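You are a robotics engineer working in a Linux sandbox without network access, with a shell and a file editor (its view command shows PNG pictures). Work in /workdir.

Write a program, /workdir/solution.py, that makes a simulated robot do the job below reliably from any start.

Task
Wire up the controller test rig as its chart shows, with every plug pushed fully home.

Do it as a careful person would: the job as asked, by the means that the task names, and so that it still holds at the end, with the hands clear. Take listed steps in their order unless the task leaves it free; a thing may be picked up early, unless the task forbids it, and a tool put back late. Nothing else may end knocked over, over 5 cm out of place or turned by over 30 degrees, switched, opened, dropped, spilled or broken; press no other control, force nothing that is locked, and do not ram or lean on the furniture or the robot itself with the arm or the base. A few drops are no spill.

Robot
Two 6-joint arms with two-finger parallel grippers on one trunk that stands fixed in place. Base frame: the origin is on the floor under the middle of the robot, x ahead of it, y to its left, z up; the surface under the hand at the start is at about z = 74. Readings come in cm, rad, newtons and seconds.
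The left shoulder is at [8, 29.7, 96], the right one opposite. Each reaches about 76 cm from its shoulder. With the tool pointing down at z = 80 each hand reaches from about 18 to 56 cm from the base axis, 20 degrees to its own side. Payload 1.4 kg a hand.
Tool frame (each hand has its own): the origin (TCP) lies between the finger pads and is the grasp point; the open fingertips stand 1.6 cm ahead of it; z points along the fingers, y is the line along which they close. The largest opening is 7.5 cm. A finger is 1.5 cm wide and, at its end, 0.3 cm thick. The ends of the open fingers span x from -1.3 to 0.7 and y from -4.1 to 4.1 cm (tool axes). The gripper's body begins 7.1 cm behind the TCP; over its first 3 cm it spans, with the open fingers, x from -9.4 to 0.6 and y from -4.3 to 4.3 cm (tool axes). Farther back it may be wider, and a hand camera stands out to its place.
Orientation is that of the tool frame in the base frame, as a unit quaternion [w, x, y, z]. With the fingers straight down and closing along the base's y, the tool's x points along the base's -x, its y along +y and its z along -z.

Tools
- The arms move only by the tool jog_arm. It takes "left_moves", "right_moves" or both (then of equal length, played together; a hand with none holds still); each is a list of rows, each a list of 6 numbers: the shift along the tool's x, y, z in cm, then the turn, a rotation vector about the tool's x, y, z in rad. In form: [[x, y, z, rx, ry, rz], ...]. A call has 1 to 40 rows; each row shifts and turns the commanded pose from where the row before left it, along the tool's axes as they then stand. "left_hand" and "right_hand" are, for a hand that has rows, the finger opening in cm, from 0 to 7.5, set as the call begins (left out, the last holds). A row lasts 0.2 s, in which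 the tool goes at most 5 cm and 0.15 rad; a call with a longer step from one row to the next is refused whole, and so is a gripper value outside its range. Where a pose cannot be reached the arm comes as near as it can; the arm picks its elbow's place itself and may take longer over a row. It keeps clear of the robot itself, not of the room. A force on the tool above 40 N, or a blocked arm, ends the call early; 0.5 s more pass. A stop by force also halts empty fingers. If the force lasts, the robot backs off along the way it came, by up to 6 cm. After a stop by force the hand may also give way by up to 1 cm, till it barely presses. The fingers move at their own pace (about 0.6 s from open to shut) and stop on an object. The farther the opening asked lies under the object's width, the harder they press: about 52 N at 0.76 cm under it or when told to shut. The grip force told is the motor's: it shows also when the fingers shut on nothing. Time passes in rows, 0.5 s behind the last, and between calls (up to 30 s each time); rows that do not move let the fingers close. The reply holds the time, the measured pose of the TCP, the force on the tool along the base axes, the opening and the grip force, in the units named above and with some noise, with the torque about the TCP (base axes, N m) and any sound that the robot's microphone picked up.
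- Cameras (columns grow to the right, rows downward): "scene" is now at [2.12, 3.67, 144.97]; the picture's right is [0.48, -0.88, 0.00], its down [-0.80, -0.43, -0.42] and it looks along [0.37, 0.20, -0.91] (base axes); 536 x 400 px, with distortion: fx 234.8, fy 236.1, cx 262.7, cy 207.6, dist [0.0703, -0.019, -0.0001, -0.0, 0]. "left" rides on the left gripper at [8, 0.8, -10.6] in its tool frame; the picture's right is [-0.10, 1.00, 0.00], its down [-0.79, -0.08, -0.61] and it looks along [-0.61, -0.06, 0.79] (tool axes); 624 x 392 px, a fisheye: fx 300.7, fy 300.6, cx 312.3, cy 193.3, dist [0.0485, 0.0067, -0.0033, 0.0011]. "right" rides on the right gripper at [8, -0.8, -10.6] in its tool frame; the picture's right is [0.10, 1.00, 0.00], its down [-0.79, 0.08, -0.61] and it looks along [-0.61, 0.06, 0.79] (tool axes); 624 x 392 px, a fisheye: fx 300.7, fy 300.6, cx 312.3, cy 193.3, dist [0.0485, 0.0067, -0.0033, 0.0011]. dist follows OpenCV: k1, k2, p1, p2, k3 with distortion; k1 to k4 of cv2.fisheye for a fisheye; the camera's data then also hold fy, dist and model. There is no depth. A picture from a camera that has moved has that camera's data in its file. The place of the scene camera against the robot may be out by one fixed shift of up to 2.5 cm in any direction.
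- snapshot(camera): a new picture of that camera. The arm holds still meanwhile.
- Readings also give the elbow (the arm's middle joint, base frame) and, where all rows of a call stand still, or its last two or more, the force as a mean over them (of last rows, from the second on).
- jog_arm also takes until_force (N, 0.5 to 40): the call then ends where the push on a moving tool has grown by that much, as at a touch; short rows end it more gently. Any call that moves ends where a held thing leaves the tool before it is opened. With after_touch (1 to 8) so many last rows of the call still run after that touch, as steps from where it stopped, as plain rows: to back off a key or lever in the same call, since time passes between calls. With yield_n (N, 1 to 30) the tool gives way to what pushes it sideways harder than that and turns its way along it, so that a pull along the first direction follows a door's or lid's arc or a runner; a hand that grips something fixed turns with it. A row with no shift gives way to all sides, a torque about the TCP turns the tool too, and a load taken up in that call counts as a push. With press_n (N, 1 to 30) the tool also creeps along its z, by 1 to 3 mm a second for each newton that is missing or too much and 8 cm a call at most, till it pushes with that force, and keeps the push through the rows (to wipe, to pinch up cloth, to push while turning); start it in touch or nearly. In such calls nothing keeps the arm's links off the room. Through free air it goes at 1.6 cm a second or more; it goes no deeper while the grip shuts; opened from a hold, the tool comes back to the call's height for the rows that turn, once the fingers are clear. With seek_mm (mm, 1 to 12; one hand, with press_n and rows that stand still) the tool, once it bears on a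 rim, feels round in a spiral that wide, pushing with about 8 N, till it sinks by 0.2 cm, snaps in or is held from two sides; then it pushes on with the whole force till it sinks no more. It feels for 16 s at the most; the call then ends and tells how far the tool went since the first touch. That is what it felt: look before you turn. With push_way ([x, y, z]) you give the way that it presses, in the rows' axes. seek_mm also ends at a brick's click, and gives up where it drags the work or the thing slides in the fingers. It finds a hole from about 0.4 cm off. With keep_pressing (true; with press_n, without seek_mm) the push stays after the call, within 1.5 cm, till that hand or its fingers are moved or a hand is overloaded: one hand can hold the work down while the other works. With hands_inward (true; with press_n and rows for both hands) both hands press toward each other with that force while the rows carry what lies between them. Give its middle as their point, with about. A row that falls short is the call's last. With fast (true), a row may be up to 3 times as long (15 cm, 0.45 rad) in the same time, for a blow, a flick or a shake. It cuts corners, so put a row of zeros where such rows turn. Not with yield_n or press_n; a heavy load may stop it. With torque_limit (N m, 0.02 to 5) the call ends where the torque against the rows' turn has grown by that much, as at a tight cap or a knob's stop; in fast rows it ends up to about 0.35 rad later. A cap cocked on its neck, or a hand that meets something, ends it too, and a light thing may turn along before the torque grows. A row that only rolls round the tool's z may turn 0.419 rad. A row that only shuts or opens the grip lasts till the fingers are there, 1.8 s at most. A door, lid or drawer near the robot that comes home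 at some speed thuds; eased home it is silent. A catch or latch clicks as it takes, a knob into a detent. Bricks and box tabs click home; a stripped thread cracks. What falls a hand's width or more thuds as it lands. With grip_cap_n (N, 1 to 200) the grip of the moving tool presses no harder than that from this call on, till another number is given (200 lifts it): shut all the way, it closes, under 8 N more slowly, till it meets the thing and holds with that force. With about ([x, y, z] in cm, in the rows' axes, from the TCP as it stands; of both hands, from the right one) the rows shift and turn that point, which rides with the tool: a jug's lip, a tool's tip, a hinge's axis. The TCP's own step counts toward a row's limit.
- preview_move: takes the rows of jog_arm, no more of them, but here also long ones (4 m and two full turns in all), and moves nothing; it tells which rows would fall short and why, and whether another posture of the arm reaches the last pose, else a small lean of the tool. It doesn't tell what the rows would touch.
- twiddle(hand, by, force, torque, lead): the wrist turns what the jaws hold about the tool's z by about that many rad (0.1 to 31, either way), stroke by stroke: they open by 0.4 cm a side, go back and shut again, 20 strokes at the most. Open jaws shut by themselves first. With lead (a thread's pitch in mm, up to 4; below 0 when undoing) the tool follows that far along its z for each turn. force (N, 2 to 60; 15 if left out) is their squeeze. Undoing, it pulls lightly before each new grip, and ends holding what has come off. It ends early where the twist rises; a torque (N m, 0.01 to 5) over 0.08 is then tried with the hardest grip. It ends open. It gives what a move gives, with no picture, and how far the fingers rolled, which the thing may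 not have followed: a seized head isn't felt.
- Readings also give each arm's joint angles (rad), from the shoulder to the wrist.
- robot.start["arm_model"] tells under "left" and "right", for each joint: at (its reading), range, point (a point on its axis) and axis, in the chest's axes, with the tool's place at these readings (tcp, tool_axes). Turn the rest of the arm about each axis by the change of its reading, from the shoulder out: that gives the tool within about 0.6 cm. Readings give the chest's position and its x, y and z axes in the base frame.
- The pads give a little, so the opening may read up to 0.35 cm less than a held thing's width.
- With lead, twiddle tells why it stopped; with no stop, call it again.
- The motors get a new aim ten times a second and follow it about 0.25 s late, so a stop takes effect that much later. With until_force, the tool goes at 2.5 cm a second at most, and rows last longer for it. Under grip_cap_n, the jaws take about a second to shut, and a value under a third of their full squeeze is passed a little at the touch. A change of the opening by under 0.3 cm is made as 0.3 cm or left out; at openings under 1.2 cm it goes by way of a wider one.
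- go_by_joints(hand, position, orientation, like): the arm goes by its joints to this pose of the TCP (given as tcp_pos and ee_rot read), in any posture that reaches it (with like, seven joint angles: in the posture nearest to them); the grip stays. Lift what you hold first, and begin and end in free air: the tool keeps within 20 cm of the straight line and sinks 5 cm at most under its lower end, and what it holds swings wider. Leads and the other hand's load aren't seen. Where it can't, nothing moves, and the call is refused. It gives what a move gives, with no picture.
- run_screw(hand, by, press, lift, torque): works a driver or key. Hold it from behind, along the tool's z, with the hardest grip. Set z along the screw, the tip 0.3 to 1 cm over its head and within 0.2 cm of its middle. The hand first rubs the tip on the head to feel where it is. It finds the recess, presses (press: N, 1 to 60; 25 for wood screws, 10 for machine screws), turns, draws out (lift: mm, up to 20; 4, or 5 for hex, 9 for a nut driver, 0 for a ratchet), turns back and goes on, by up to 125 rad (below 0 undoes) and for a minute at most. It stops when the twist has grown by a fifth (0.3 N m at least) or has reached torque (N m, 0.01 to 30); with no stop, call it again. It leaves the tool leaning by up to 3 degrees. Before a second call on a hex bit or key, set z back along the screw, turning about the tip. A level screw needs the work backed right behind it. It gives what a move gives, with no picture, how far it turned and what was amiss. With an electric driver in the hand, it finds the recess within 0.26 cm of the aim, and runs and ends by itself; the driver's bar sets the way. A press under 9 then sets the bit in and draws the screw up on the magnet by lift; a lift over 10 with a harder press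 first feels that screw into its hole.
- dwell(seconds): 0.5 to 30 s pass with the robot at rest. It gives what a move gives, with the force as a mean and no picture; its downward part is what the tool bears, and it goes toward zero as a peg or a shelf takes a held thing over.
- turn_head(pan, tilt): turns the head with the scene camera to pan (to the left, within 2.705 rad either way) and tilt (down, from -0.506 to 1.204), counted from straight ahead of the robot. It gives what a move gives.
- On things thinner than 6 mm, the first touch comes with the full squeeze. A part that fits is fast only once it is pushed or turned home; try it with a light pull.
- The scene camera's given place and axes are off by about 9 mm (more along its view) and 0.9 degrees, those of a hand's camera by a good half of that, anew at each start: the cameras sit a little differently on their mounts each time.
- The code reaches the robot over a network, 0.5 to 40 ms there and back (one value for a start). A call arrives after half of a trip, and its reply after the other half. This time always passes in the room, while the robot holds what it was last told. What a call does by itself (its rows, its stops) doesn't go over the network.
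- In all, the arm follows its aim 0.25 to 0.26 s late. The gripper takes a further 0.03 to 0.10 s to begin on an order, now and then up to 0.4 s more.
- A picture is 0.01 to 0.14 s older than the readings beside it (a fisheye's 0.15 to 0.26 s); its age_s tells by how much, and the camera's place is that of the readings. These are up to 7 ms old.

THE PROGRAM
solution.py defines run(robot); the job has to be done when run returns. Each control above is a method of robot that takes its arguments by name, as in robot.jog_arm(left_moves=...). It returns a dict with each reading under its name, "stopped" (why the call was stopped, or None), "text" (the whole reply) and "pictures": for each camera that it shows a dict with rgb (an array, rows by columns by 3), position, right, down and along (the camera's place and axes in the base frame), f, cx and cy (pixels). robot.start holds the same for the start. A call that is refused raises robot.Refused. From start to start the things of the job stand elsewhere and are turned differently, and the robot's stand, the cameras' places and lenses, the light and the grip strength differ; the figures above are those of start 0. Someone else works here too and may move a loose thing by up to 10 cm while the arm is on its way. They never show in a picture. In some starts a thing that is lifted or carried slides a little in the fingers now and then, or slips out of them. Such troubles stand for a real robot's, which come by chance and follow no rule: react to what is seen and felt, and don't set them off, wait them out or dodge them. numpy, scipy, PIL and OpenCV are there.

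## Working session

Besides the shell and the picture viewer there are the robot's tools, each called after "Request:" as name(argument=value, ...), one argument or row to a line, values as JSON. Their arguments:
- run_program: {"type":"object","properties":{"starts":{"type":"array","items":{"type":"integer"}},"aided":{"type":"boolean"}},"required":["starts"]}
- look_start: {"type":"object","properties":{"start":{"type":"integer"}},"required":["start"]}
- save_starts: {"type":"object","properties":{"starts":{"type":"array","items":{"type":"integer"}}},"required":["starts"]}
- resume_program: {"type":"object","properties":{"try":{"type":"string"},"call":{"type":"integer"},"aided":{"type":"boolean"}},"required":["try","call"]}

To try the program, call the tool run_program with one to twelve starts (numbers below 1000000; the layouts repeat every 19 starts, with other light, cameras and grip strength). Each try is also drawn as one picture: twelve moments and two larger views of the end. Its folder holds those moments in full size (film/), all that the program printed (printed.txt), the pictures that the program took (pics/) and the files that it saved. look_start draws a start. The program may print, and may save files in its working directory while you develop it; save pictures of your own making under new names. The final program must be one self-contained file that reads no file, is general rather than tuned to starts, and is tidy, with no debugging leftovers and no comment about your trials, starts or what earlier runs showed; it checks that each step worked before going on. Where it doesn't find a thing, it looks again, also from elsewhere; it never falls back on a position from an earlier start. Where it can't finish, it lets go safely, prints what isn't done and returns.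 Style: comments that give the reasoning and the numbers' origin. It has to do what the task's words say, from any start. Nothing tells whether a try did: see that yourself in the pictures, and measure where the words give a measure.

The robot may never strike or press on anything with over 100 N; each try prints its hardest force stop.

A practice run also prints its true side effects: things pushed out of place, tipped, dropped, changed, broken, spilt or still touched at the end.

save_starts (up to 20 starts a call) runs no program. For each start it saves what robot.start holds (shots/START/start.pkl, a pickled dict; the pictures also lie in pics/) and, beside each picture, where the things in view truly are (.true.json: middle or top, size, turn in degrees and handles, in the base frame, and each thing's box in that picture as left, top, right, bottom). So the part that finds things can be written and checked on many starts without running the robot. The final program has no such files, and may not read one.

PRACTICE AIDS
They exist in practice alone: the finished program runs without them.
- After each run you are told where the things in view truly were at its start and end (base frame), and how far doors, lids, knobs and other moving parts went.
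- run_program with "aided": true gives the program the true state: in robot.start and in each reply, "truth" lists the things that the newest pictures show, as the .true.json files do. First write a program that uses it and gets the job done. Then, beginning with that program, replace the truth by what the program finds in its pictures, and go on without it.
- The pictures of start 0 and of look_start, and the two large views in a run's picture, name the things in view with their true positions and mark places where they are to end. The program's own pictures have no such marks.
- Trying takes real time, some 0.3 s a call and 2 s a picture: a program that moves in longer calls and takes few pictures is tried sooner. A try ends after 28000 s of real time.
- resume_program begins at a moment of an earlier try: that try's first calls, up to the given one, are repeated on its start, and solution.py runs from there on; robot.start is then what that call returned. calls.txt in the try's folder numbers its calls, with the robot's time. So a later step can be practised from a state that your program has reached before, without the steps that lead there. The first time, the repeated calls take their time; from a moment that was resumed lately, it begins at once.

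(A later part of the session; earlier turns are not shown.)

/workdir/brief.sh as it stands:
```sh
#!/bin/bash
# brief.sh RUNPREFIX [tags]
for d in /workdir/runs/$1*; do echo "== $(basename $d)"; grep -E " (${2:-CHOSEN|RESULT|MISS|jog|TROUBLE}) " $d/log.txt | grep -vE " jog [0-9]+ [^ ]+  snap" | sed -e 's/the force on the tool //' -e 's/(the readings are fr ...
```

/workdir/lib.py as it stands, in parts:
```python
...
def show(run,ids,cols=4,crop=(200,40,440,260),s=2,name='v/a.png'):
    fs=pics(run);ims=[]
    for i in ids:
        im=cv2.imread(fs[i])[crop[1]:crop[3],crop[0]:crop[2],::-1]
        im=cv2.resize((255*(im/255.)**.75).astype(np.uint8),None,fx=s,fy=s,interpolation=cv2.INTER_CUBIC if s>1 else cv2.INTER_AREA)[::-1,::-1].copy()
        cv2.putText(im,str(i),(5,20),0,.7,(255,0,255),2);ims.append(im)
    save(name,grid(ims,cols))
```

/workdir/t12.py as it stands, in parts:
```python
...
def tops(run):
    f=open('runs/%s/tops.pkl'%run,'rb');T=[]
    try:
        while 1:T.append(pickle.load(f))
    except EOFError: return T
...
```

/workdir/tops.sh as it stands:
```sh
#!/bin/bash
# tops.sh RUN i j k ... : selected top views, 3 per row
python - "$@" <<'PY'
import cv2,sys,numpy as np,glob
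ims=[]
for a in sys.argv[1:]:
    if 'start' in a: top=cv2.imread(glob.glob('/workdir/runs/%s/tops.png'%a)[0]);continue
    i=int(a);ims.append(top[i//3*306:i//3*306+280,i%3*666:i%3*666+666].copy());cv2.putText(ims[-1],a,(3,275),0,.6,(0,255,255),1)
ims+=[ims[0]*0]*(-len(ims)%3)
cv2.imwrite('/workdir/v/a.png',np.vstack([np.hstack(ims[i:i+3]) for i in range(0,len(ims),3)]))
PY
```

```bash
cd /workdir && W=190 ./brief.sh 020_start5 "SURVEY|CHOSEN|RESULT|MISS|jog|TROUBLE"; W=190 ./brief.sh 020_start7 "SURVEY|CHOSEN|RESULT|MISS|jog|TROUBLE"; python -c "
import cv2
for r in ('020_start5','020_start7'): print(cv2.imread('runs/%s/tops.png'%r).shape)"
```

```text
== 020_start5
33 l #10 SURVEY 1 [18, 18, 23, 20] slim(-11.1,15.2,+24) audio(-10.2,19.3,-13) audio(-12.7,9.1,-18) barrel(-4.6,-7.9,+10) wide(-8.6,5.4,+15) barrel(-6.2,1.1,+9) video(-6.8,-23.3,-12) video(-4
33 l #10 CHOSEN barrel 12 V cost 4.8 room 3.00 False shed 0.0 22 1.9 0 False [-4.5  -4.36]
69 l #21 SURVEY 0 [20, 17] audio(-10.2,19.3,-14) audio(-12.7,9.1,-18) slim(-11.1,15.2,+24) video(-6.8,-23.3,-12) barrel(-4.5,-4.4,+24) barrel(-6.2,1.1,+10) video(-4.9,-14.3,-11) wide(-8.6,5.
71 r #21 CHOSEN video IN cost 0.0 room 3.00 False shed 0.0 40 1.9 0 False 
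136 r #41 RESULT IN snap 22 [-0.05  0.06  0.02] [-3.4  1.   1.7]
145 l #43 SURVEY 0 [18, 18] audio(-10.2,19.2,-13) slim(-11.1,15.2,+23) audio(-12.7,9.2,-17) barrel(-4.5,-4.4,+24) barrel(-6.2,1.1,+9) video(-4.7,-14.0,+5) wide(-8.7,5.3,+13)
145 l #43 CHOSEN video VIDEO cost 0.0 room 3.00 False shed 0.0 40 1.9 0 False 
209 l #62 RESULT VIDEO snap 19 [-0.13 -0.   -0.01] [-4.9  0.7 -0.2]
216 l #64 SURVEY 0 [17, 16] audio(-10.2,19.3,-13) audio(-12.7,9.1,-18) slim(-11.1,15.2,+23) barrel(-4.5,-4.4,+24) barrel(-6.2,1.0,+9) wide(-8.7,5.4,+15)
216 l #64 CHOSEN audio HEADSET cost 0.0 room 2.99 False shed 0.0 40 1.9 0 False 
281 l #82 RESULT HEADSET snap 19 [ 0.06 -0.06  0.06] [-8.1  0.1  3.2]
288 l #84 SURVEY 0 [17, 16] slim(-11.1,15.2,+23) audio(-14.1,6.6,-36) barrel(-6.2,1.0,+9) barrel(-4.5,-4.4,+24) wide(-8.6,5.3,+14)
288 l #84 CHOSEN barrel POWER cost 1.4 room 2.91 False shed 0.0 40 1.9 0 False 
350 l #101 RESULT POWER snap 19 [0.05 0.01 0.03] [-5.1  0.9  3.9]
358 l #103 SURVEY 0 [16, 16] slim(-11.1,15.2,+23) audio(-14.1,6.5,-36) barrel(-4.2,-4.4,+43) wide(-8.7,5.3,+14)
358 l #103 CHOSEN wide PAD 2 cost 1.5 room 3.00 False shed 0.0 40 1.9 0 False 
424 l #121 RESULT PAD 2 snap 22 [-0.04 -0.02 -0.01] [ 1.  -1.1 -5.3]
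431 l #123 SURVEY 0 [15] audio(-15.0,5.5,-57) barrel(-4.2,-4.4,+43) slim(-10.5,16.2,+40)
431 l #123 CHOSEN slim DATA cost 4.1 room 3.00 False shed 0.0 22 1.9 0 False [-11.    17.17]
464 l #133 SURVEY 0 [15, 15] audio(-14.9,5.2,-60) slim(-10.8,17.3,+39) barrel(-6.2,-6.3,-137)
464 l #133 CHOSEN audio AUDIO cost 0.0 room 3.00 False shed 0.0 40 1.9 0 False 
520 l #148 RESULT AUDIO snap 16 [-0.14 -0.03  0.06] [-5.4 -0.5  2. ]
527 l #150 SURVEY 0 [14, 14] slim(-4.9,16.3,+35) barrel(-4.2,-4.4,+43)
527 l #150 CHOSEN slim DATA cost 0.0 room 3.00 False shed 0.0 40 1.9 0 False 
583 l #166 RESULT DATA snap 12 [ 0.07 -0.07  0.01] [-9.2 -0.6  5.2]
591 l #168 SURVEY 0 [15, 13] barrel(-4.2,-4.4,+42)
591 l #168 CHOSEN barrel 12 V cost 15.0 room -0.05 False shed 0.0 40 1.9 0 False 
616 l #175 TROUBLE the plug is no longer where it was seen
623 l #177 SURVEY 0 [15, 13] barrel(-5.4,-6.2,-144)
== 020_start7
31 l #10 SURVEY 1 [18, 18, 22, 22] audio(-10.5,16.6,-35) barrel(-6.3,-11.0,+9) audio(-15.8,9.0,-35) barrel(-7.8,-1.9,+7) slim(-6.1,2.0,-15) wide(-8.4,-6.8,-12) video(-9.2,-20.6,-16) video(-1
31 l #10 CHOSEN audio AUDIO cost 2.2 room 3.00 False shed 0.0 40 1.9 0 False 
85 l #25 RESULT AUDIO snap 19 [-0.08 -0.06  0.06] [ 0.9 -1.5 -2. ]
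92 l #27 SURVEY 0 [18] barrel(-6.3,-11.0,+9) barrel(-7.9,-1.9,+7) video(-9.2,-20.6,-16) wide(-8.4,-6.8,-11) slim(-6.0,2.2,-13) audio(-7.4,18.8,+14) video(-11.8,-29.5,-18)
92 l #27 CHOSEN audio HEADSET cost 2.2 room 3.00 False shed 0.0 40 1.9 0 False 
149 l #43 RESULT HEADSET snap 22 [ 0.02 -0.07  0.1 ] [ 3.1 -1.5 -3.8]
150 l #43 jog 3 2.25 out of reach None [0.2 0.5 0.8] [0.01 0.03 0.  ] [-2.96 23.52  0.88] [-0.09  0.46  2.31 -0.29  1.53 -0.02]
156 l #45 SURVEY 0 [19, 18] barrel(-7.8,-1.9,+8) barrel(-6.4,-11.0,+10) video(-9.2,-20.6,-15) wide(-8.4,-6.8,-12) slim(-6.1,2.0,-15) video(-11.7,-29.5,-17)
156 l #45 CHOSEN slim DATA cost 2.1 room 2.94 False shed 0.0 40 1.9 0 False 
227 l #65 RESULT DATA snap 19 [-0.04 -0.05  0.02] [-2.2 -0.3 -3.3]
234 l #67 SURVEY 0 [18, 16] wide(-8.4,-7.0,-47) barrel(-6.4,-11.0,+10) barrel(-7.9,-1.9,+7) video(-9.2,-20.6,-15) video(-11.8,-29.5,-18)
236 r #67 CHOSEN video IN cost 5.4 room 2.09 False shed 0.0 40 1.9 0 False 
293 r #83 RESULT IN snap 22 [ 0.26  0.05 -0.04] [ 1.8  0.9 -4.5]
302 l #85 SURVEY 0 [16, 16] barrel(-6.3,-11.0,+9) wide(-8.4,-7.0,-47) barrel(-7.8,-1.9,+7) video(-8.9,-20.3,-8)
302 l #85 CHOSEN barrel POWER cost 5.5 room 1.32 False shed 0.0 40 1.6 0 False 
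364 l #103 RESULT POWER snap 19 [0.1  0.   0.02] [-2.6 -1.8  2. ]
377 l #107 SURVEY 1 [14, 18, 17] barrel(-6.0,-11.4,+4) video(-8.8,-20.3,-8) wide(-2.2,-9.4,-76)
379 r #107 CHOSEN video VIDEO cost 4.7 room 3.00 False shed 0.0 22 1.9 0 False [ -8.5  -21.39]
412 l #117 SURVEY 0 [15, 16] barrel(-6.0,-11.4,+4) video(-7.2,-20.0,+1) wide(-2.2,-9.5,-82)
410 r #117 CHOSEN barrel 12 V cost 6.0 room 3.00 False shed 0.0 40 1.9 0 False 
477 r #136 jog 11 None stopped in row 4 (right hand): passed its limit at 40 N  None [-6.9 -0.6  4.6] [ 0.34 -0.87  0.24] [ -3.15 -16.45   1.1 ] [0.57 0.69 1.75 0.29 1.85 0.52]
478 r #137 RESULT 12 V  28 [-0.24 -0.02  0.05] [-5.1  0.8  4.6]
478 r #137 TROUBLE with this grip the hand would meet the rig
492 l #141 SURVEY 0 [15, 14] barrel(-5.2,-17.7,-17) video(-7.2,-20.0,+1) wide(-2.2,-9.3,-59)
491 r #141 CHOSEN barrel 12 V cost 6.0 room 0.81 False shed 0.0 40 1.9 0 False 
558 r #161 RESULT 12 V snap 19 [-0.03 -0.03  0.05] [-0.2  1.8 -1.5]
566 l #163 SURVEY 0 [14, 14] video(-7.2,-20.0,+2) wide(-2.2,-9.4,-82)
565 r #163 CHOSEN video VIDEO cost 7.6 room 1.84 False shed 0.0 22 1.9 0 False [-6.5  -9.88]
600 l #173 SURVEY 0 [14, 12] video(-6.4,-10.1,+31) wide(-2.2,-9.2,-43)
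598 r #173 CHOSEN video VIDEO cost 10.0 room 3.00 False shed 0.0 40 1.9 0 False 
653 r #190 RESULT VIDEO snap 19 [ 0.11  0.01 -0.01] [-3.8 -1.3 -2.8]
662 l #192 SURVEY 0 [13, 14] wide(-2.2,-9.4,-77)
(1224, 1998, 3)
(1224, 1998, 3)
```

```bash
cd /workdir && ./tops.sh 020_start5 0 1 4 5 9 10 020_start7 3 5 6 7 9 11
```

```text
(no output)
```

View /workdir/v/a.png

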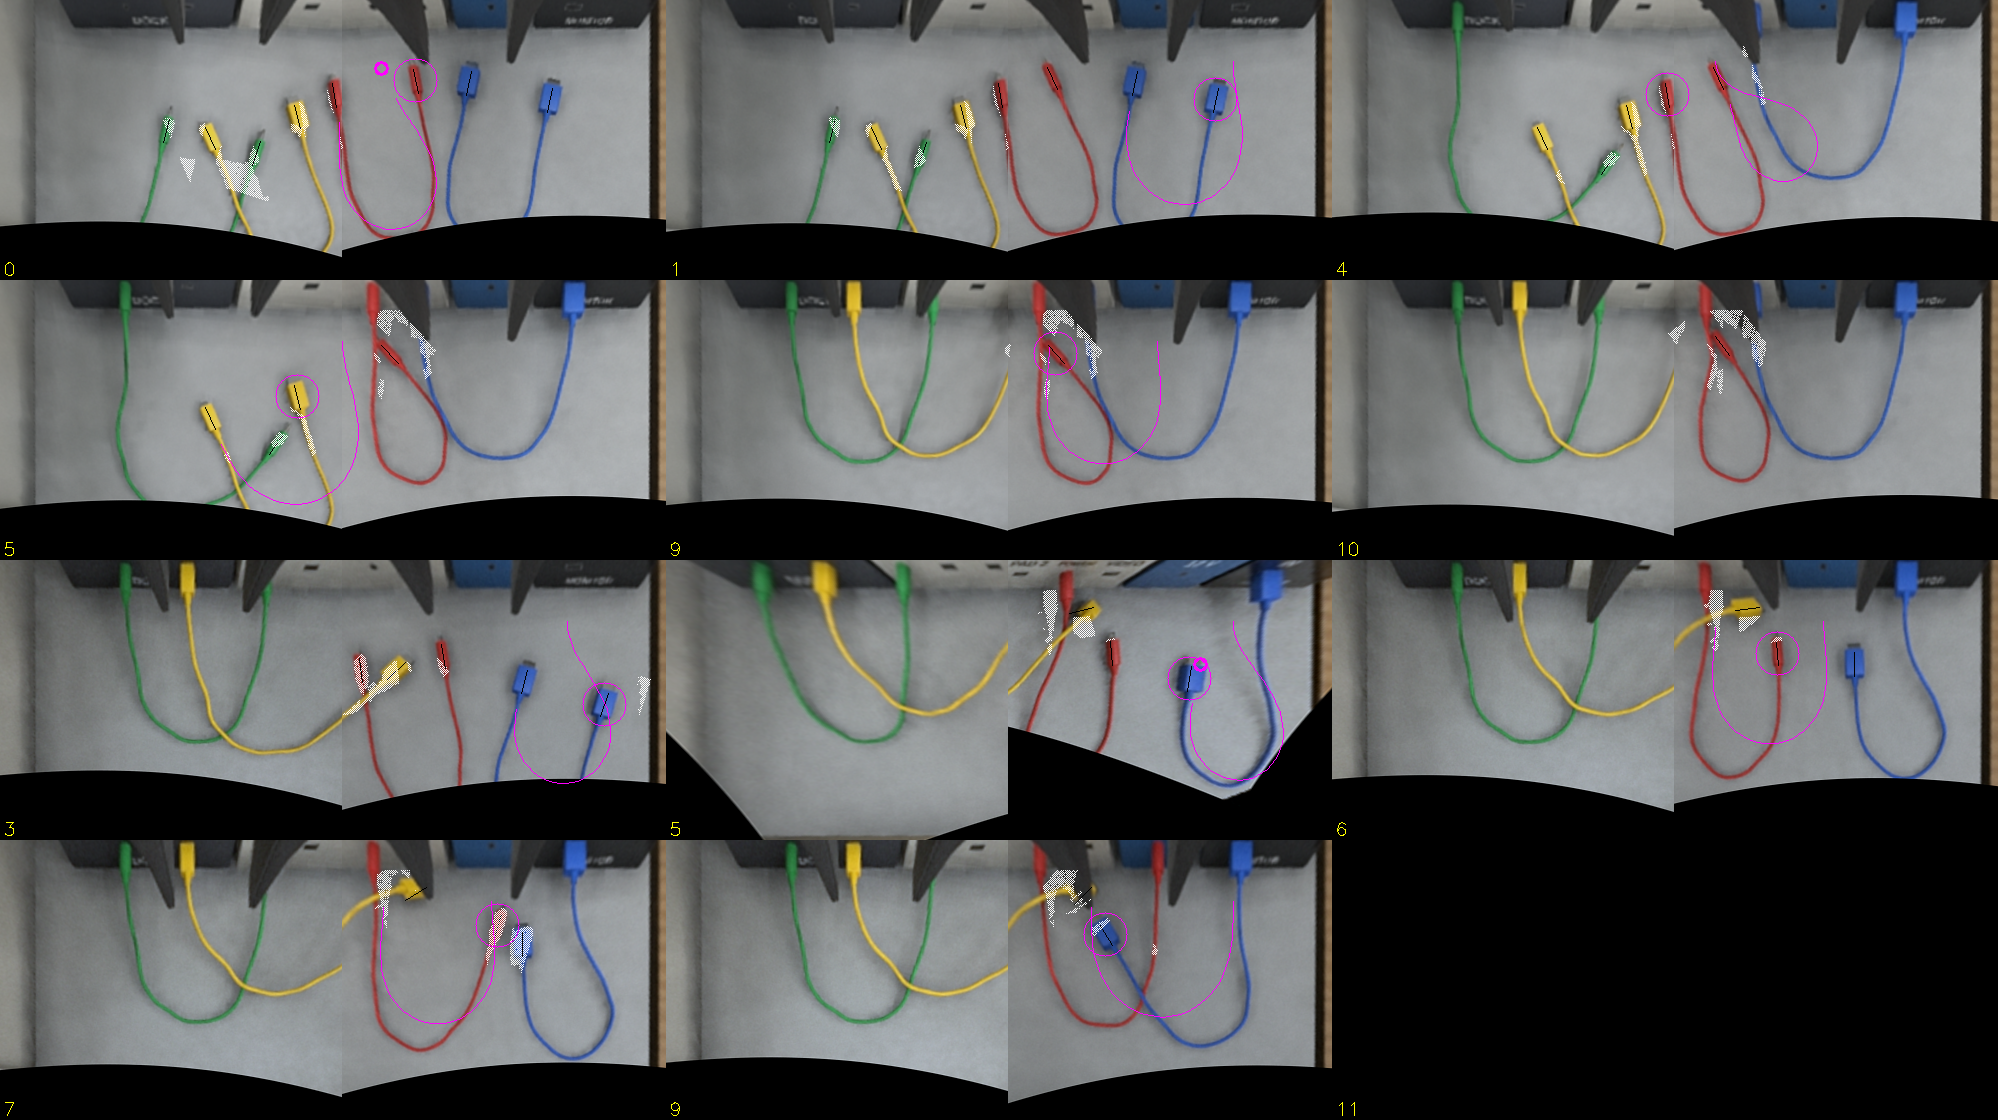

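```bash
cd /workdir && W=170 ./brief.sh 020_start0 "SURVEY|CHOSEN|RESULT|MISS|jog|TROUBLE|gap"; W=150 ./brief.sh 020_start16 "SURVEY|CHOSEN|RESULT|MISS|jog|TROUBLE|gap"
```

```text
== 020_start0
27 l #8 SURVEY 0 [18, 20] audio(-8.7,16.6,+17) audio(-11.5,25.3,+17) slim(-11.0,11.9,+7) barrel(-6.3,-2.0,-6) video(-12.3,-14.8,-1) barrel(-5.0,7.1,-7) wide(-10.3,2.9,+4)
26 r #8 CHOSEN video IN cost 5.3 room 3.00 False shed 0.0 40 1.9 0 False 
46 r #12 gap 1.98 2.07
89 r #26 RESULT IN snap 22 [-0.08  0.04  0.04] [-2.6 -0.4 -4.8]
98 l #28 SURVEY 0 [16, 18] audio(-8.7,16.6,+17) audio(-11.5,25.3,+17) slim(-11.0,11.9,+7) barrel(-6.3,-2.0,-6) video(-11.6,-13.4,+35) barrel(-5.0,7.1,-7) wide(-10.3,2.9,+
98 l #28 CHOSEN video VIDEO cost 5.3 room 3.00 False shed 0.0 40 1.9 0 False 
120 l #33 gap 1.98 2.07
154 l #44 RESULT VIDEO snap 16 [-0.08 -0.07 -0.03] [-2.7 -3.1  1. ]
161 l #46 SURVEY 0 [17, 18] audio(-8.7,16.5,+17) audio(-11.5,25.3,+18) slim(-11.0,11.9,+7) barrel(-6.3,-2.0,-6) barrel(-5.1,7.0,-8) wide(-10.3,2.9,+4)
161 l #46 CHOSEN barrel POWER cost 5.3 room 3.00 False shed 0.0 40 1.9 0 False 
190 l #52 gap 1.04 1.17
226 l #64 RESULT POWER snap 19 [-0.07  0.07  0.05] [-3.8 -1.1 -0.2]
234 l #66 SURVEY 0 [16, 17] audio(-8.7,16.5,+17) audio(-11.4,25.3,+17) slim(-10.9,11.9,+8) wide(-9.8,2.9,+24) barrel(-5.8,-2.4,+28)
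234 l #66 CHOSEN audio AUDIO cost 1.7 room 3.00 False shed 0.0 40 1.9 0 False 
259 l #71 gap 0.94 1.05
295 l #83 RESULT AUDIO snap 16 [-0.01  0.03  0.04] [-5.4  0.4  3.6]
302 l #85 SURVEY 0 [16, 16] audio(-11.4,25.9,+44) slim(-11.0,11.9,+8) wide(-9.8,2.9,+24) barrel(-5.8,-2.5,+27)
302 l #85 CHOSEN slim DATA cost 0.1 room 2.13 False shed 0.0 40 1.9 0 False 
324 l #89 gap 1.28 1.35
360 l #101 RESULT DATA snap 19 [ 0.03 -0.05  0.02] [-3.1  0.7 -1.4]
367 l #103 SURVEY 0 [17, 15] audio(-11.4,26.0,+49) barrel(-4.8,-3.1,+18) wide(-8.0,0.2,-13)
367 l #103 CHOSEN audio HEADSET cost 0.2 room 3.00 False shed 0.0 40 1.9 0 False 
390 l #108 gap 0.94 1.05
425 l #119 RESULT HEADSET snap 19 [ 0.09 -0.02  0.05] [-7.  -0.5  3.5]
432 l #121 SURVEY 0 [13, 15] wide(-8.0,-0.3,-19) barrel(-4.8,-3.2,+18)
432 l #121 CHOSEN barrel 12 V cost 15.6 room -0.06 False shed 0.0 40 1.9 0 False 
466 l #129 gap 1.04 1.17
470 l #131 jog 8 None  pop, pop [-0.1  1.3  1.1] [-0.03 -0.05  0.06] [ -5.23 -16.48   3.47] [ 0.88  0.62  1.87 -0.01  2.17  0.81]
504 l #141 RESULT 12 V  12 [-1.02 -0.08  0.14] [-5.6  0.1  4.1]
504 l #141 TROUBLE with this grip the hand would meet the rig
517 l #145 SURVEY 0 [18, 16] barrel(-2.2,-13.5,+43) wide(-13.2,-10.9,-83)
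517 l #145 CHOSEN wide PAD 2 cost 11.7 room 0.40 False shed 0.0 -15 1.3 0 False [-11.    -0.13]
545 l #151 TROUBLE the plug is no longer where it was seen
552 l #153 SURVEY 0 [17, 16] barrel(-2.1,-13.6,+33) wide(-14.6,-9.5,-79)
552 l #153 CHOSEN wide PAD 2 cost 5.7 room 1.13 False shed 0.0 8 1.3 0 False [-11.    -0.08]
578 l #159 gap 1.64 1.66
594 l #165 SURVEY 0 [16, 16] barrel(-2.1,-13.6,+33) wide(-10.9,-0.7,-44)
594 l #165 CHOSEN wide PAD 2 cost 0.0 room 3.00 False shed 0.0 40 1.9 0 False 
615 l #169 gap 1.6 1.66
655 l #182 RESULT PAD 2 snap 19 [-0.05  0.05 -0.  ] [-3.3 -0.3 -0.2]
662 l #184 SURVEY 0 [15] barrel(-2.1,-13.6,+33)
664 r #184 CHOSEN barrel 12 V cost 0.3 room 1.12 False shed 0.0 40 1.9 0 False 
682 r #189 gap 1.04 1.17
684 r #191 TROUBLE with this grip the hand would meet the rig
698 l #195 SURVEY 0 [15] barrel(-6.0,-13.3,+40)
697 r #195 CHOSEN barrel 12 V cost 5.6 room 0.52 False shed 1.1 40 2.2 0 False 
730 r #203 gap 1.04 1.17
771 r #216 RESULT 12 V snap 19 [0.09 0.02 0.02] [-3.6 -1.5 -2.5]
785 l #220 SURVEY 1 [14, 16] barrel(-7.0,-20.5,-27) video(-1.1,-10.0,+20)
785 l #220 CHOSEN barrel POWER cost 2.5 room 2.45 False shed 0.0 40 1.9 0 False 
804 l #225 gap 1.04 1.17
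847 l #239 RESULT POWER snap 19 [-0.08  0.03  0.04] [-2.4  0.3 -3.2]
854 l #241 SURVEY 0 [13] video(-1.2,-10.0,+20)
854 l #241 CHOSEN video VIDEO cost 24.3 room -1.70 True shed 4.1 40 2.2 0 False [-8.5  -8.99]
883 l #248 TROUBLE the plug is no longer where it was seen
890 l #250 SURVEY 0 [15, 13] video(-1.3,-9.4,+21)
890 l #250 CHOSEN video VIDEO cost 25.2 room -1.70 True shed 0.0 40 1.6 0 False [-8.5  -9.07]
925 l #258 gap 1.98 2.07
940 l #264 SURVEY 0 [13, 13] video(-8.2,-8.6,+37)
940 l #264 CHOSEN video VIDEO cost 24.4 room -0.40 False shed 0.0 22 1.3 0 False [-4.5 -7.5]
954 l #266 TROUBLE the plug is no longer where it was seen
961 l #268 SURVEY 0 [15, 13] video(-5.8,-6.8,+40)
961 l #268 CHOSEN video VIDEO cost 26.4 room -1.63 True shed 3.8 22 1.9 0 False [-11.  -10.3]
997 l #277 gap 2.1 2.07
1014 l #283 SURVEY 0 [12, 13] video(-10.9,-10.7,+39)
1014 l #283 CHOSEN video VIDEO cost 2.0 room 3.00 False shed 2.1 40 1.9 0 False 
1036 l #288 gap 1.98 2.07
1074 l #300 RESULT VIDEO snap 19 [-0.08  0.02  0.04] [-3.9 -0.8 -0.9]
1086 l #304 SURVEY 1 [13, 14, 14] 
== 020_start16
27 l #8 SURVEY 0 [20, 19] audio(-9.8,16.9,-32) slim(-12.2,11.1,+24) audio(-5.0,24.7,-31) barrel(-11.0,-12.1,-17) barrel(-8.7,-3.3,-20) wide(-8.4,2.8,+
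27 l #8 CHOSEN audio AUDIO cost 6.0 room 3.00 False shed 0.0 22 1.9 0 False [-6.5 11.6]
47 l #12 gap 0.95 1.05
61 l #18 SURVEY 0 [18, 19] audio(-6.6,11.6,-31) slim(-12.2,11.1,+24) audio(-4.3,25.1,-16) barrel(-11.0,-12.1,-16) barrel(-8.7,-3.3,-21) wide(-8.4,2.7,
61 l #18 CHOSEN slim DATA cost 1.6 room 3.00 False shed 0.0 40 1.9 0 False 
82 l #22 gap 1.3 1.35
110 l #32 RESULT DATA snap 12 [-0.07 -0.02  0.03] [-4.9 -0.7  2. ]
117 l #34 SURVEY 0 [19, 18] audio(-6.6,11.6,-31) barrel(-11.3,-12.2,-33) audio(-4.3,25.0,-15) barrel(-9.2,-2.6,-46) video(-11.1,-20.2,+21) wide(-6.8,0
117 l #34 CHOSEN audio HEADSET cost 4.1 room 3.00 False shed 0.0 40 1.9 0 False 
140 l #38 gap 0.95 1.05
172 l #49 RESULT HEADSET snap 19 [ 0.07 -0.06  0.05] [-3.3 -0.8 -0.6]
180 l #51 SURVEY 0 [18, 18] barrel(-11.3,-12.1,-33) audio(-6.6,11.8,-19) barrel(-9.2,-2.6,-46) video(-11.1,-20.2,+21) wide(-6.8,0.7,-10) video(-7.6,-2
180 l #51 CHOSEN barrel 12 V cost 4.1 room 3.00 False shed 0.0 40 1.9 0 False 
207 l #57 gap 1.05 1.17
243 l #69 RESULT 12 V snap 19 [0.   0.01 0.04] [-2.9 -2.1  4.1]
251 l #71 SURVEY 0 [17, 17] audio(-6.6,11.8,-19) video(-11.1,-20.2,+21) wide(-4.5,0.2,+4) video(-7.6,-28.7,+22) barrel(-5.5,-2.2,-25)
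251 l #71 CHOSEN video VIDEO cost 0.9 room 3.00 False shed 0.0 40 1.9 0 False 
274 l #76 gap 1.97 2.07
311 l #88 RESULT VIDEO snap 19 [-0.03  0.04 -0.  ] [-4.3  0.7  1.2]
327 l #92 SURVEY 1 [16, 17, 20, 19] audio(-6.6,11.8,-20) video(-7.4,-29.5,-42) wide(-4.5,0.2,+4) barrel(-5.4,-2.3,-25)
326 r #92 CHOSEN video IN cost 0.9 room 3.00 False shed 0.0 40 1.9 0 False 
346 r #96 gap 1.97 2.07
382 r #108 RESULT IN snap 19 [-0.22  0.03  0.04] [-4.4 -0.7 -1.3]
390 l #110 SURVEY 0 [14, 16] audio(-6.6,11.8,-19) wide(-4.5,0.2,+4) barrel(-5.4,-2.3,-25)
390 l #110 CHOSEN audio AUDIO cost 0.9 room 1.45 False shed 0.0 40 1.9 0 False 
409 l #114 gap 0.95 1.05
449 l #127 RESULT AUDIO snap 19 [-0.03 -0.02  0.05] [-3.  -1.9  0.3]
456 l #129 SURVEY 0 [15, 15] wide(-4.5,0.2,+5) barrel(-5.4,-2.3,-25)
456 l #129 CHOSEN barrel POWER cost 23.4 room -0.20 True shed 3.9 22 1.9 0 False [-11.   -5.7]
492 l #137 gap 0.0 1.17
492 l #137 TROUBLE the fingers did not shut on the plug alone
506 l #141 SURVEY 1 [14, 15, 17, 16] wide(-4.2,1.3,+12) barrel(-4.9,-1.3,-17)
506 l #141 CHOSEN wide PAD 2 cost 23.7 room -0.28 True shed 3.8 22 1.9 0 False [-11.    5.9]
544 l #151 gap 1.59 1.66
559 l #157 SURVEY 0 [15, 15] wide(-9.3,6.3,+48) barrel(-8.3,3.7,+17)
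559 l #157 CHOSEN barrel POWER cost 23.4 room -0.16 True shed 3.9 22 1.9 0 False [-8.5 -4.3]
581 l #161 gap 0.0 1.17
581 l #161 TROUBLE the fingers did not shut on the plug alone
588 l #163 SURVEY 0 [15, 15] wide(-9.4,7.0,+54) barrel(-8.1,4.6,+24)
588 l #163 CHOSEN barrel POWER cost 24.8 room -0.16 True shed 3.3 22 1.3 0 False [-8.5 -4.3]
620 l #170 gap 0.0 1.17
620 l #170 TROUBLE the fingers did not shut on the plug alone
626 l #172 SURVEY 0 [15, 15] wide(-9.3,7.7,+60) barrel(-7.8,5.5,+32)
626 l #172 CHOSEN barrel POWER cost 25.9 room -0.16 True shed 4.6 22 2.6 0 False [-8.5 -4.3]
651 l #177 gap 0.0 1.17
651 l #177 TROUBLE the fingers did not shut on the plug alone
658 l #179 SURVEY 0 [15, 15] wide(-8.5,7.9,+58) barrel(-6.9,5.6,+27)
658 l #179 CHOSEN barrel POWER cost 25.5 room -0.16 True shed 3.9 22 1.9 0 False [-6.5 -4.3]
686 l #185 gap 1.05 1.17
702 l #191 SURVEY 0 [14, 15] wide(-5.7,-1.2,+12) barrel(-6.3,-3.7,-15)
702 l #191 CHOSEN wide PAD 2 cost 26.6 room -0.38 True shed 3.8 22 1.9 0 False [-11.     3.28]
738 l #199 gap 1.59 1.66
753 l #205 SURVEY 0 [15, 15] wide(-8.9,3.2,+34) barrel(-8.4,0.5,+5)
753 l #205 CHOSEN barrel POWER cost 26.4 room -0.16 True shed 3.9 22 1.9 0 False [-8.5 -5. ]
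778 l #210 gap 0.0 1.17
778 l #210 TROUBLE the fingers did not shut on the plug alone
786 l #212 SURVEY 0 [15, 15] wide(-8.5,5.3,+45) barrel(-7.5,2.8,+17)
786 l #212 CHOSEN barrel POWER cost 28.7 room -0.16 True shed 4.6 22 2.6 0 False [-6.5 -4.3]
815 l #218 gap 0.0 1.17
815 l #218 TROUBLE the fingers did not shut on the plug alone
822 l #220 SURVEY 0 [15, 15] wide(-8.4,5.7,+49) barrel(-7.1,3.3,+20)
822 l #220 CHOSEN wide PAD 2 cost 29.8 room -0.29 True shed 3.8 22 1.9 0 False [-11.    5.9]
862 l #230 gap 1.59 1.66
877 l #236 SURVEY 0 [15, 15] wide(-9.5,6.0,+46) barrel(-8.3,3.6,+18)
877 l #236 CHOSEN barrel POWER cost 30.8 room -0.16 True shed 3.9 32 1.9 0 False [-8.5 -4.3]
903 l #242 gap 1.05 1.17
919 l #248 SURVEY 0 [14, 15] barrel(-7.0,-2.5,-3) wide(-8.1,-5.9,-23)
919 l #248 CHOSEN barrel POWER cost 11.6 room 1.03 False shed 0.0 40 1.6 0 False 
951 l #255 gap 1.03 1.17
983 l #266 RESULT POWER snap 16 [-0.15 -0.    0.03] [-3.7 -0.1 -0.2]
991 l #268 SURVEY 0 [14, 14] wide(-4.8,-7.8,-38)
991 l #268 CHOSEN wide PAD 2 cost 31.0 room -1.43 True shed 1.8 40 1.9 0 False 
1031 l #278 gap 1.59 1.66
1079 l #293 RESULT PAD 2  28 [-0.27 -0.35 -0.2 ] [-0.3 -1.7 -2.8]
1121 l #305 RESULT PAD 2  28 [-0.27  0.12 -0.17] [-2.2 -1.7 -1.1]
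1155 l #314 RESULT PAD 2 snap 25 [ 0.62 -0.06 -0.06] [  1.1  -0.4 -10.9]
1169 l #318 SURVEY 1 [13, 13] 
```

```bash
cd /workdir && ./tops.sh 020_start0 2 3 7 8 11 13 020_start16 1 2 4 7 9 12
```

```text
(no output)
```

View /workdir/v/a.png

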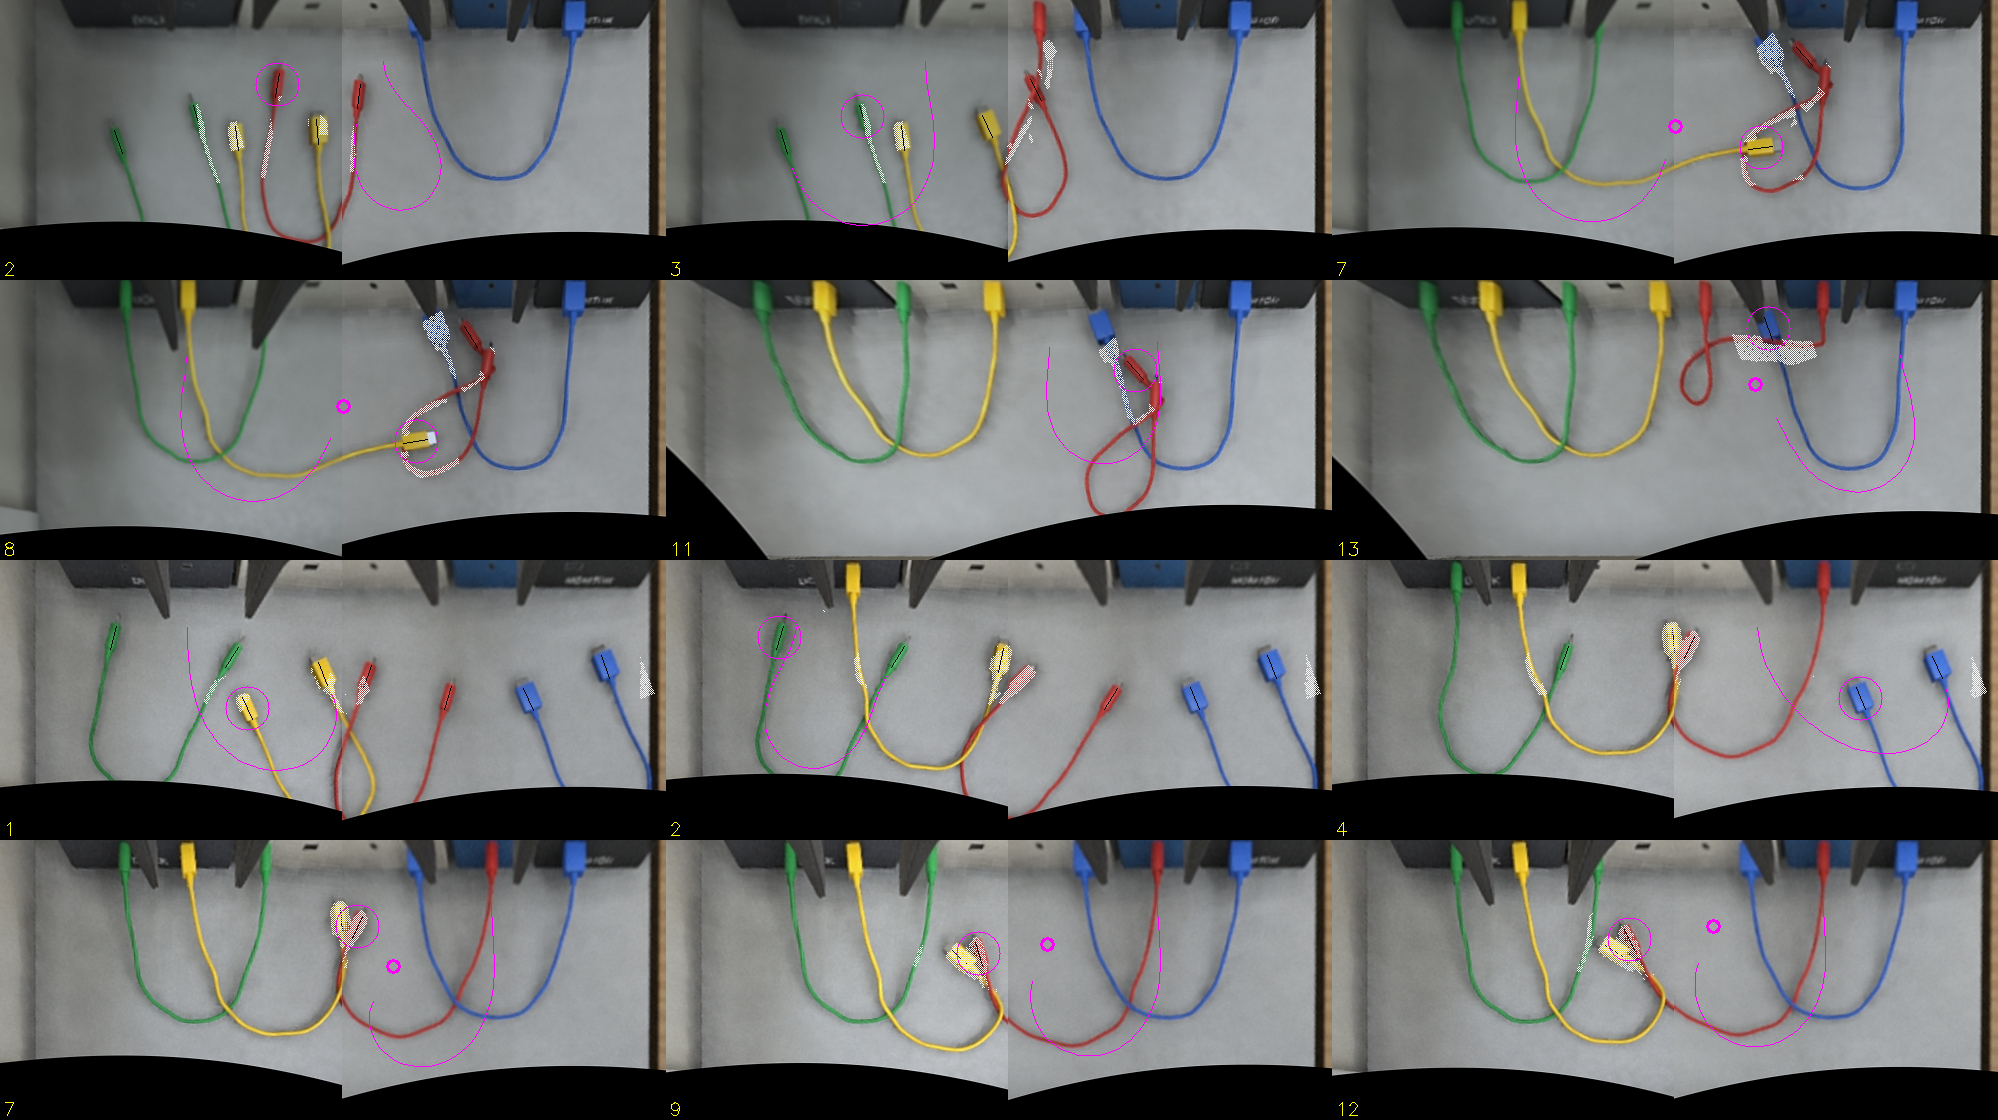

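```bash
cd /workdir && awk '$1>=456 && $1<=560' runs/020_start16/log.txt | cut -c1-150; cat lib.py | head -60
```

```text
456 l #129 SURVEY 0 [15, 15] wide(-4.5,0.2,+5) barrel(-5.4,-2.3,-25)
456 l #129 order PAD 2:0.97 POWER:0.09
456 l #129 CHOSEN barrel POWER cost 23.4 room -0.20 True shed 3.9 22 1.9 0 False [-11.   -5.7]
467 l #130 confirm 11 0.72 [ 0.56 -0.33 -0.    0.07  0.17 -0.83]
467 l #130 refit 11 0.72 [ 0.11 -0.1   0.44  0.38  0.83 -0.86]
471 l #131 refit 8 0.7 [ 0.04  0.13 -0.09  0.67  1.39  0.17]
471 l #131 hover 1.7 [-0.08  0.28 -0.3 ]
474 l #132 refit 7 0.72 [-0.05 -0.04 -0.09  0.62  1.28 -0.1 ]
474 l #132 hover 1.7 [-0.08 -0.09 -0.07]
478 l #133 refit 8 0.8 [ 0.01  0.1  -0.15  0.71  1.49 -0.25]
478 l #133 hover 0.8 [ 0.37 -0.06  0.21]
481 l #134 refit 8 0.79 [-0.01  0.06 -0.14  0.15  0.3  -0.03]
481 l #134 hover 0.8 [ 0.38 -0.02  0.17]
484 l #135 refit 9 0.78 [ 0.02  0.06 -0.05  0.04  0.06  0.08]
484 l #135 hover 0.8 [ 0.3  -0.02  0.17]
488 l #136 refit 8 0.79 [ 0.05  0.01  0.15 -0.07 -0.13 -0.02]
488 l #136 hover 0.8 [0.32 0.   0.15]
490 l #137 refit 9 0.75 [ 0.03 -0.09  0.23  0.1   0.22 -0.09]
490 l #137 down [0.41 0.   0.85] [-4.5  1.  22.4]
492 l #137 gap 0.0 1.17
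492 l #137 TROUBLE the fingers did not shut on the plug alone
506 l #141 check HEADSET 0.98 [-0.   -0.01 -0.  ]
506 l #141 check AUDIO 1.0 [ 0.03 -0.02  0.  ]
506 l #141 check DATA 0.83 [ 0.04 -0.05 -0.  ]
506 l #141 check PAD 2 0.0 [0. 0. 0.]
506 l #141 check POWER 0.0 [0. 0. 0.]
506 l #141 check 12 V 0.98 [ 0.   -0.01 -0.  ]
506 l #141 check VIDEO 0.9 [-0.01  0.05  0.  ]
506 l #141 check IN 0.77 [ 0.04 -0.02 -0.  ]
506 l #141 SURVEY 1 [14, 15, 17, 16] wide(-4.2,1.3,+12) barrel(-4.9,-1.3,-17)
506 l #141 order PAD 2:1.00 POWER:0.04
506 l #141 CHOSEN wide PAD 2 cost 23.7 room -0.28 True shed 3.8 22 1.9 0 False [-11.    5.9]
516 l #142 confirm 11 0.84 [-0.41  0.81 -0.02 -0.08  0.35  0.96]
516 l #142 refit 11 0.91 [-0.27  0.83 -0.28 -0.36  1.58  0.92]
519 l #143 refit 8 0.89 [-0.05  0.05 -0.16 -0.19  1.06  0.06]
519 l #143 hover 1.7 [ 0.12  0.21 -0.22]
523 l #144 refit 8 0.89 [-0.    0.08  0.06 -0.09  0.23  0.13]
523 l #144 hover 1.7 [ 0.2  -0.23  0.11]
526 l #145 refit 8 0.9 [-0.01 -0.02 -0.07 -0.08  0.29 -0.09]
526 l #145 hover 1.7 [0.12 0.01 0.06]
530 l #146 refit 8 0.64 [ 1.47 -3.54  2.55 -0.44  2.02  1.21]
530 l #146 hover 0.8 [ 0.05  0.32 -0.24]
533 l #147 refit 8 0.64 [ 0.57 -2.03  0.2  -0.12  0.5  -0.43]
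533 l #147 hover 0.8 [-0.18  0.34 -0.22]
537 l #148 refit 8 0.69 [ 0.84 -3.15  0.2  -0.24  0.31 -1.47]
537 l #148 hover 0.8 [0.06 0.17 0.09]
540 l #149 refit 8 0.66 [ 0.2  -1.16 -0.19  0.05 -0.16 -0.77]
540 l #149 hover 0.8 [-0.04  0.34 -0.17]
542 l #150 refit 8 0.64 [-0.24  0.8  -0.28  0.13 -0.03  0.95]
542 l #150 down [-0.14  0.36  0.28] [-0.8  0.1  2. ]
543 l #151 refit 8 0.64 [ 0.08 -0.13  0.17  0.1  -0.17  0.38]
543 l #151 down [-0.09  0.33  0.11] [-0.1 -0.2  1.1]
544 l #151 gap 1.59 1.66
544 l #152 watch 9 0.62 sh [-3.95  0.66 -2.34] rot [-0.27  4.86 12.81] c [-1.83  0.05 -0.53]
544 l #152 held [-1.83  0.05 -0.53]
547 l #153 watch 9 0.6 sh [-7.69 -0.2  -0.98] rot [-0.64  5.   13.12] c [-1.83  0.05 -0.52]
559 l #157 SURVEY 0 [15, 15] wide(-9.3,6.3,+48) barrel(-8.3,3.7,+17)
559 l #157 order PAD 2:0.68 POWER:0.00
559 l #157 CHOSEN barrel POWER cost 23.4 room -0.16 True shed 3.9 22 1.9 0 False [-8.5 -4.3]
import pickle,json,time,glob,sys,os
for f in sorted(glob.glob('/workdir/src/p*.py')): exec(compile(open(f).read(),f,'exec'))
np.set_printoptions(precision=2,suppress=True,linewidth=170)
def loadpic(png):
    d=json.load(open(png[:-4]+'.json'));d['rgb']=cv2.imread(png)[...,::-1];return Picture(d)
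def save(n,rgb): cv2.imwrite(n,np.ascontiguousarray(np.clip(rgb,0,255).astype(np.uint8)[...,::-1]))
def D(d): return np.r_[d[:3]*10,np.degrees(d[3:])]
def zoom(p,centre,pts=(),half=(50,40),s=5,gamma=.8):
    M=np.array([[-s,0,(centre[0]+half[0])*s],[0,-s,(centre[1]+half[1])*s]],float)
    im=cv2.warpAffine((255*(p.rgb/255.)**gamma).astype(np.uint8),M,(2*half[0]*s,2*half[1]*s),flags=cv2.INTER_CUBIC)
    for P,col in pts:
        for q in np.reshape(P,(-1,2)):
            u=M@np.r_[q,1];cv2.circle(im,(int(u[0]*4),int(u[1]*4)),4,col,-1,cv2.LINE_AA,2)
    return im
def grid(ims,cols):
    ims=list(ims);ims+=[ims[0]*0]*(-len(ims)%cols)
    return np.vstack([np.hstack(ims[i:i+cols]) for i in range(0,len(ims),cols)])
def plot(series,w=640,h=160,title=''):
    im=np.full((h,w,3),255,np.uint8);lo=min(np.min(s) for s in series);hi=max(np.max(s) for s in series)+1e-9
    cols=[(0,0,220),(230,120,0),(0,150,0),(200,0,0)]
    y0=int(h-8-(0-lo)/(hi-lo)*(h-16));cv2.line(im,(0,y0),(w,y0),(200,200,200))
    for s,c in zip(series,cols):
        P=np.c_[45+np.arange(len(s))/max(len(s)-1,1)*(w-50),h-8-(np.array(s)-lo)/(hi-lo)*(h-16)].astype(np.int32)
        cv2.polylines(im,[P],False,c,1,cv2.LINE_AA)
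        for p in P: cv2.circle(im,tuple(map(int,p)),1,c,-1)
    for t,y in ((f'{hi:.2f} {title}',12),(f'{lo:.2f}',h-4)): cv2.putText(im,t,(0,y),0,.4,(0,0,0))
    im[-1]=0;return im
def pics(run):
    d=glob.glob('/workdir/runs/%s*/pics/'%run)[0]
    fs=sorted((f for f in os.listdir(d) if f.endswith('png') and not f.startswith('000')),key=lambda f:int(f.split('_')[0]))
    return [None]+[d+f for f in fs]
def show(run,ids,cols=4,crop=(200,40,440,260),s=2,name='v/a.png'):
    fs=pics(run);ims=[]
    for i in ids:
        im=cv2.imread(fs[i])[crop[1]:crop[3],crop[0]:crop[2],::-1]
        im=cv2.resize((255*(im/255.)**.75).astype(np.uint8),None,fx=s,fy=s,interpolation=cv2.INTER_CUBIC if s>1 else cv2.INTER_AREA)[::-1,::-1].copy()
        cv2.putText(im,str(i),(5,20),0,.7,(255,0,255),2);ims.append(im)
    save(name,grid(ims,cols))
```

```bash
cd /workdir && python -c "
from lib import *
show('020_start16',[130,133,137,138, 142,146,152,153, 154,155,156,158],cols=4,crop=(190,60,440,330),s=1.6)"
```

```text
(no output)
```

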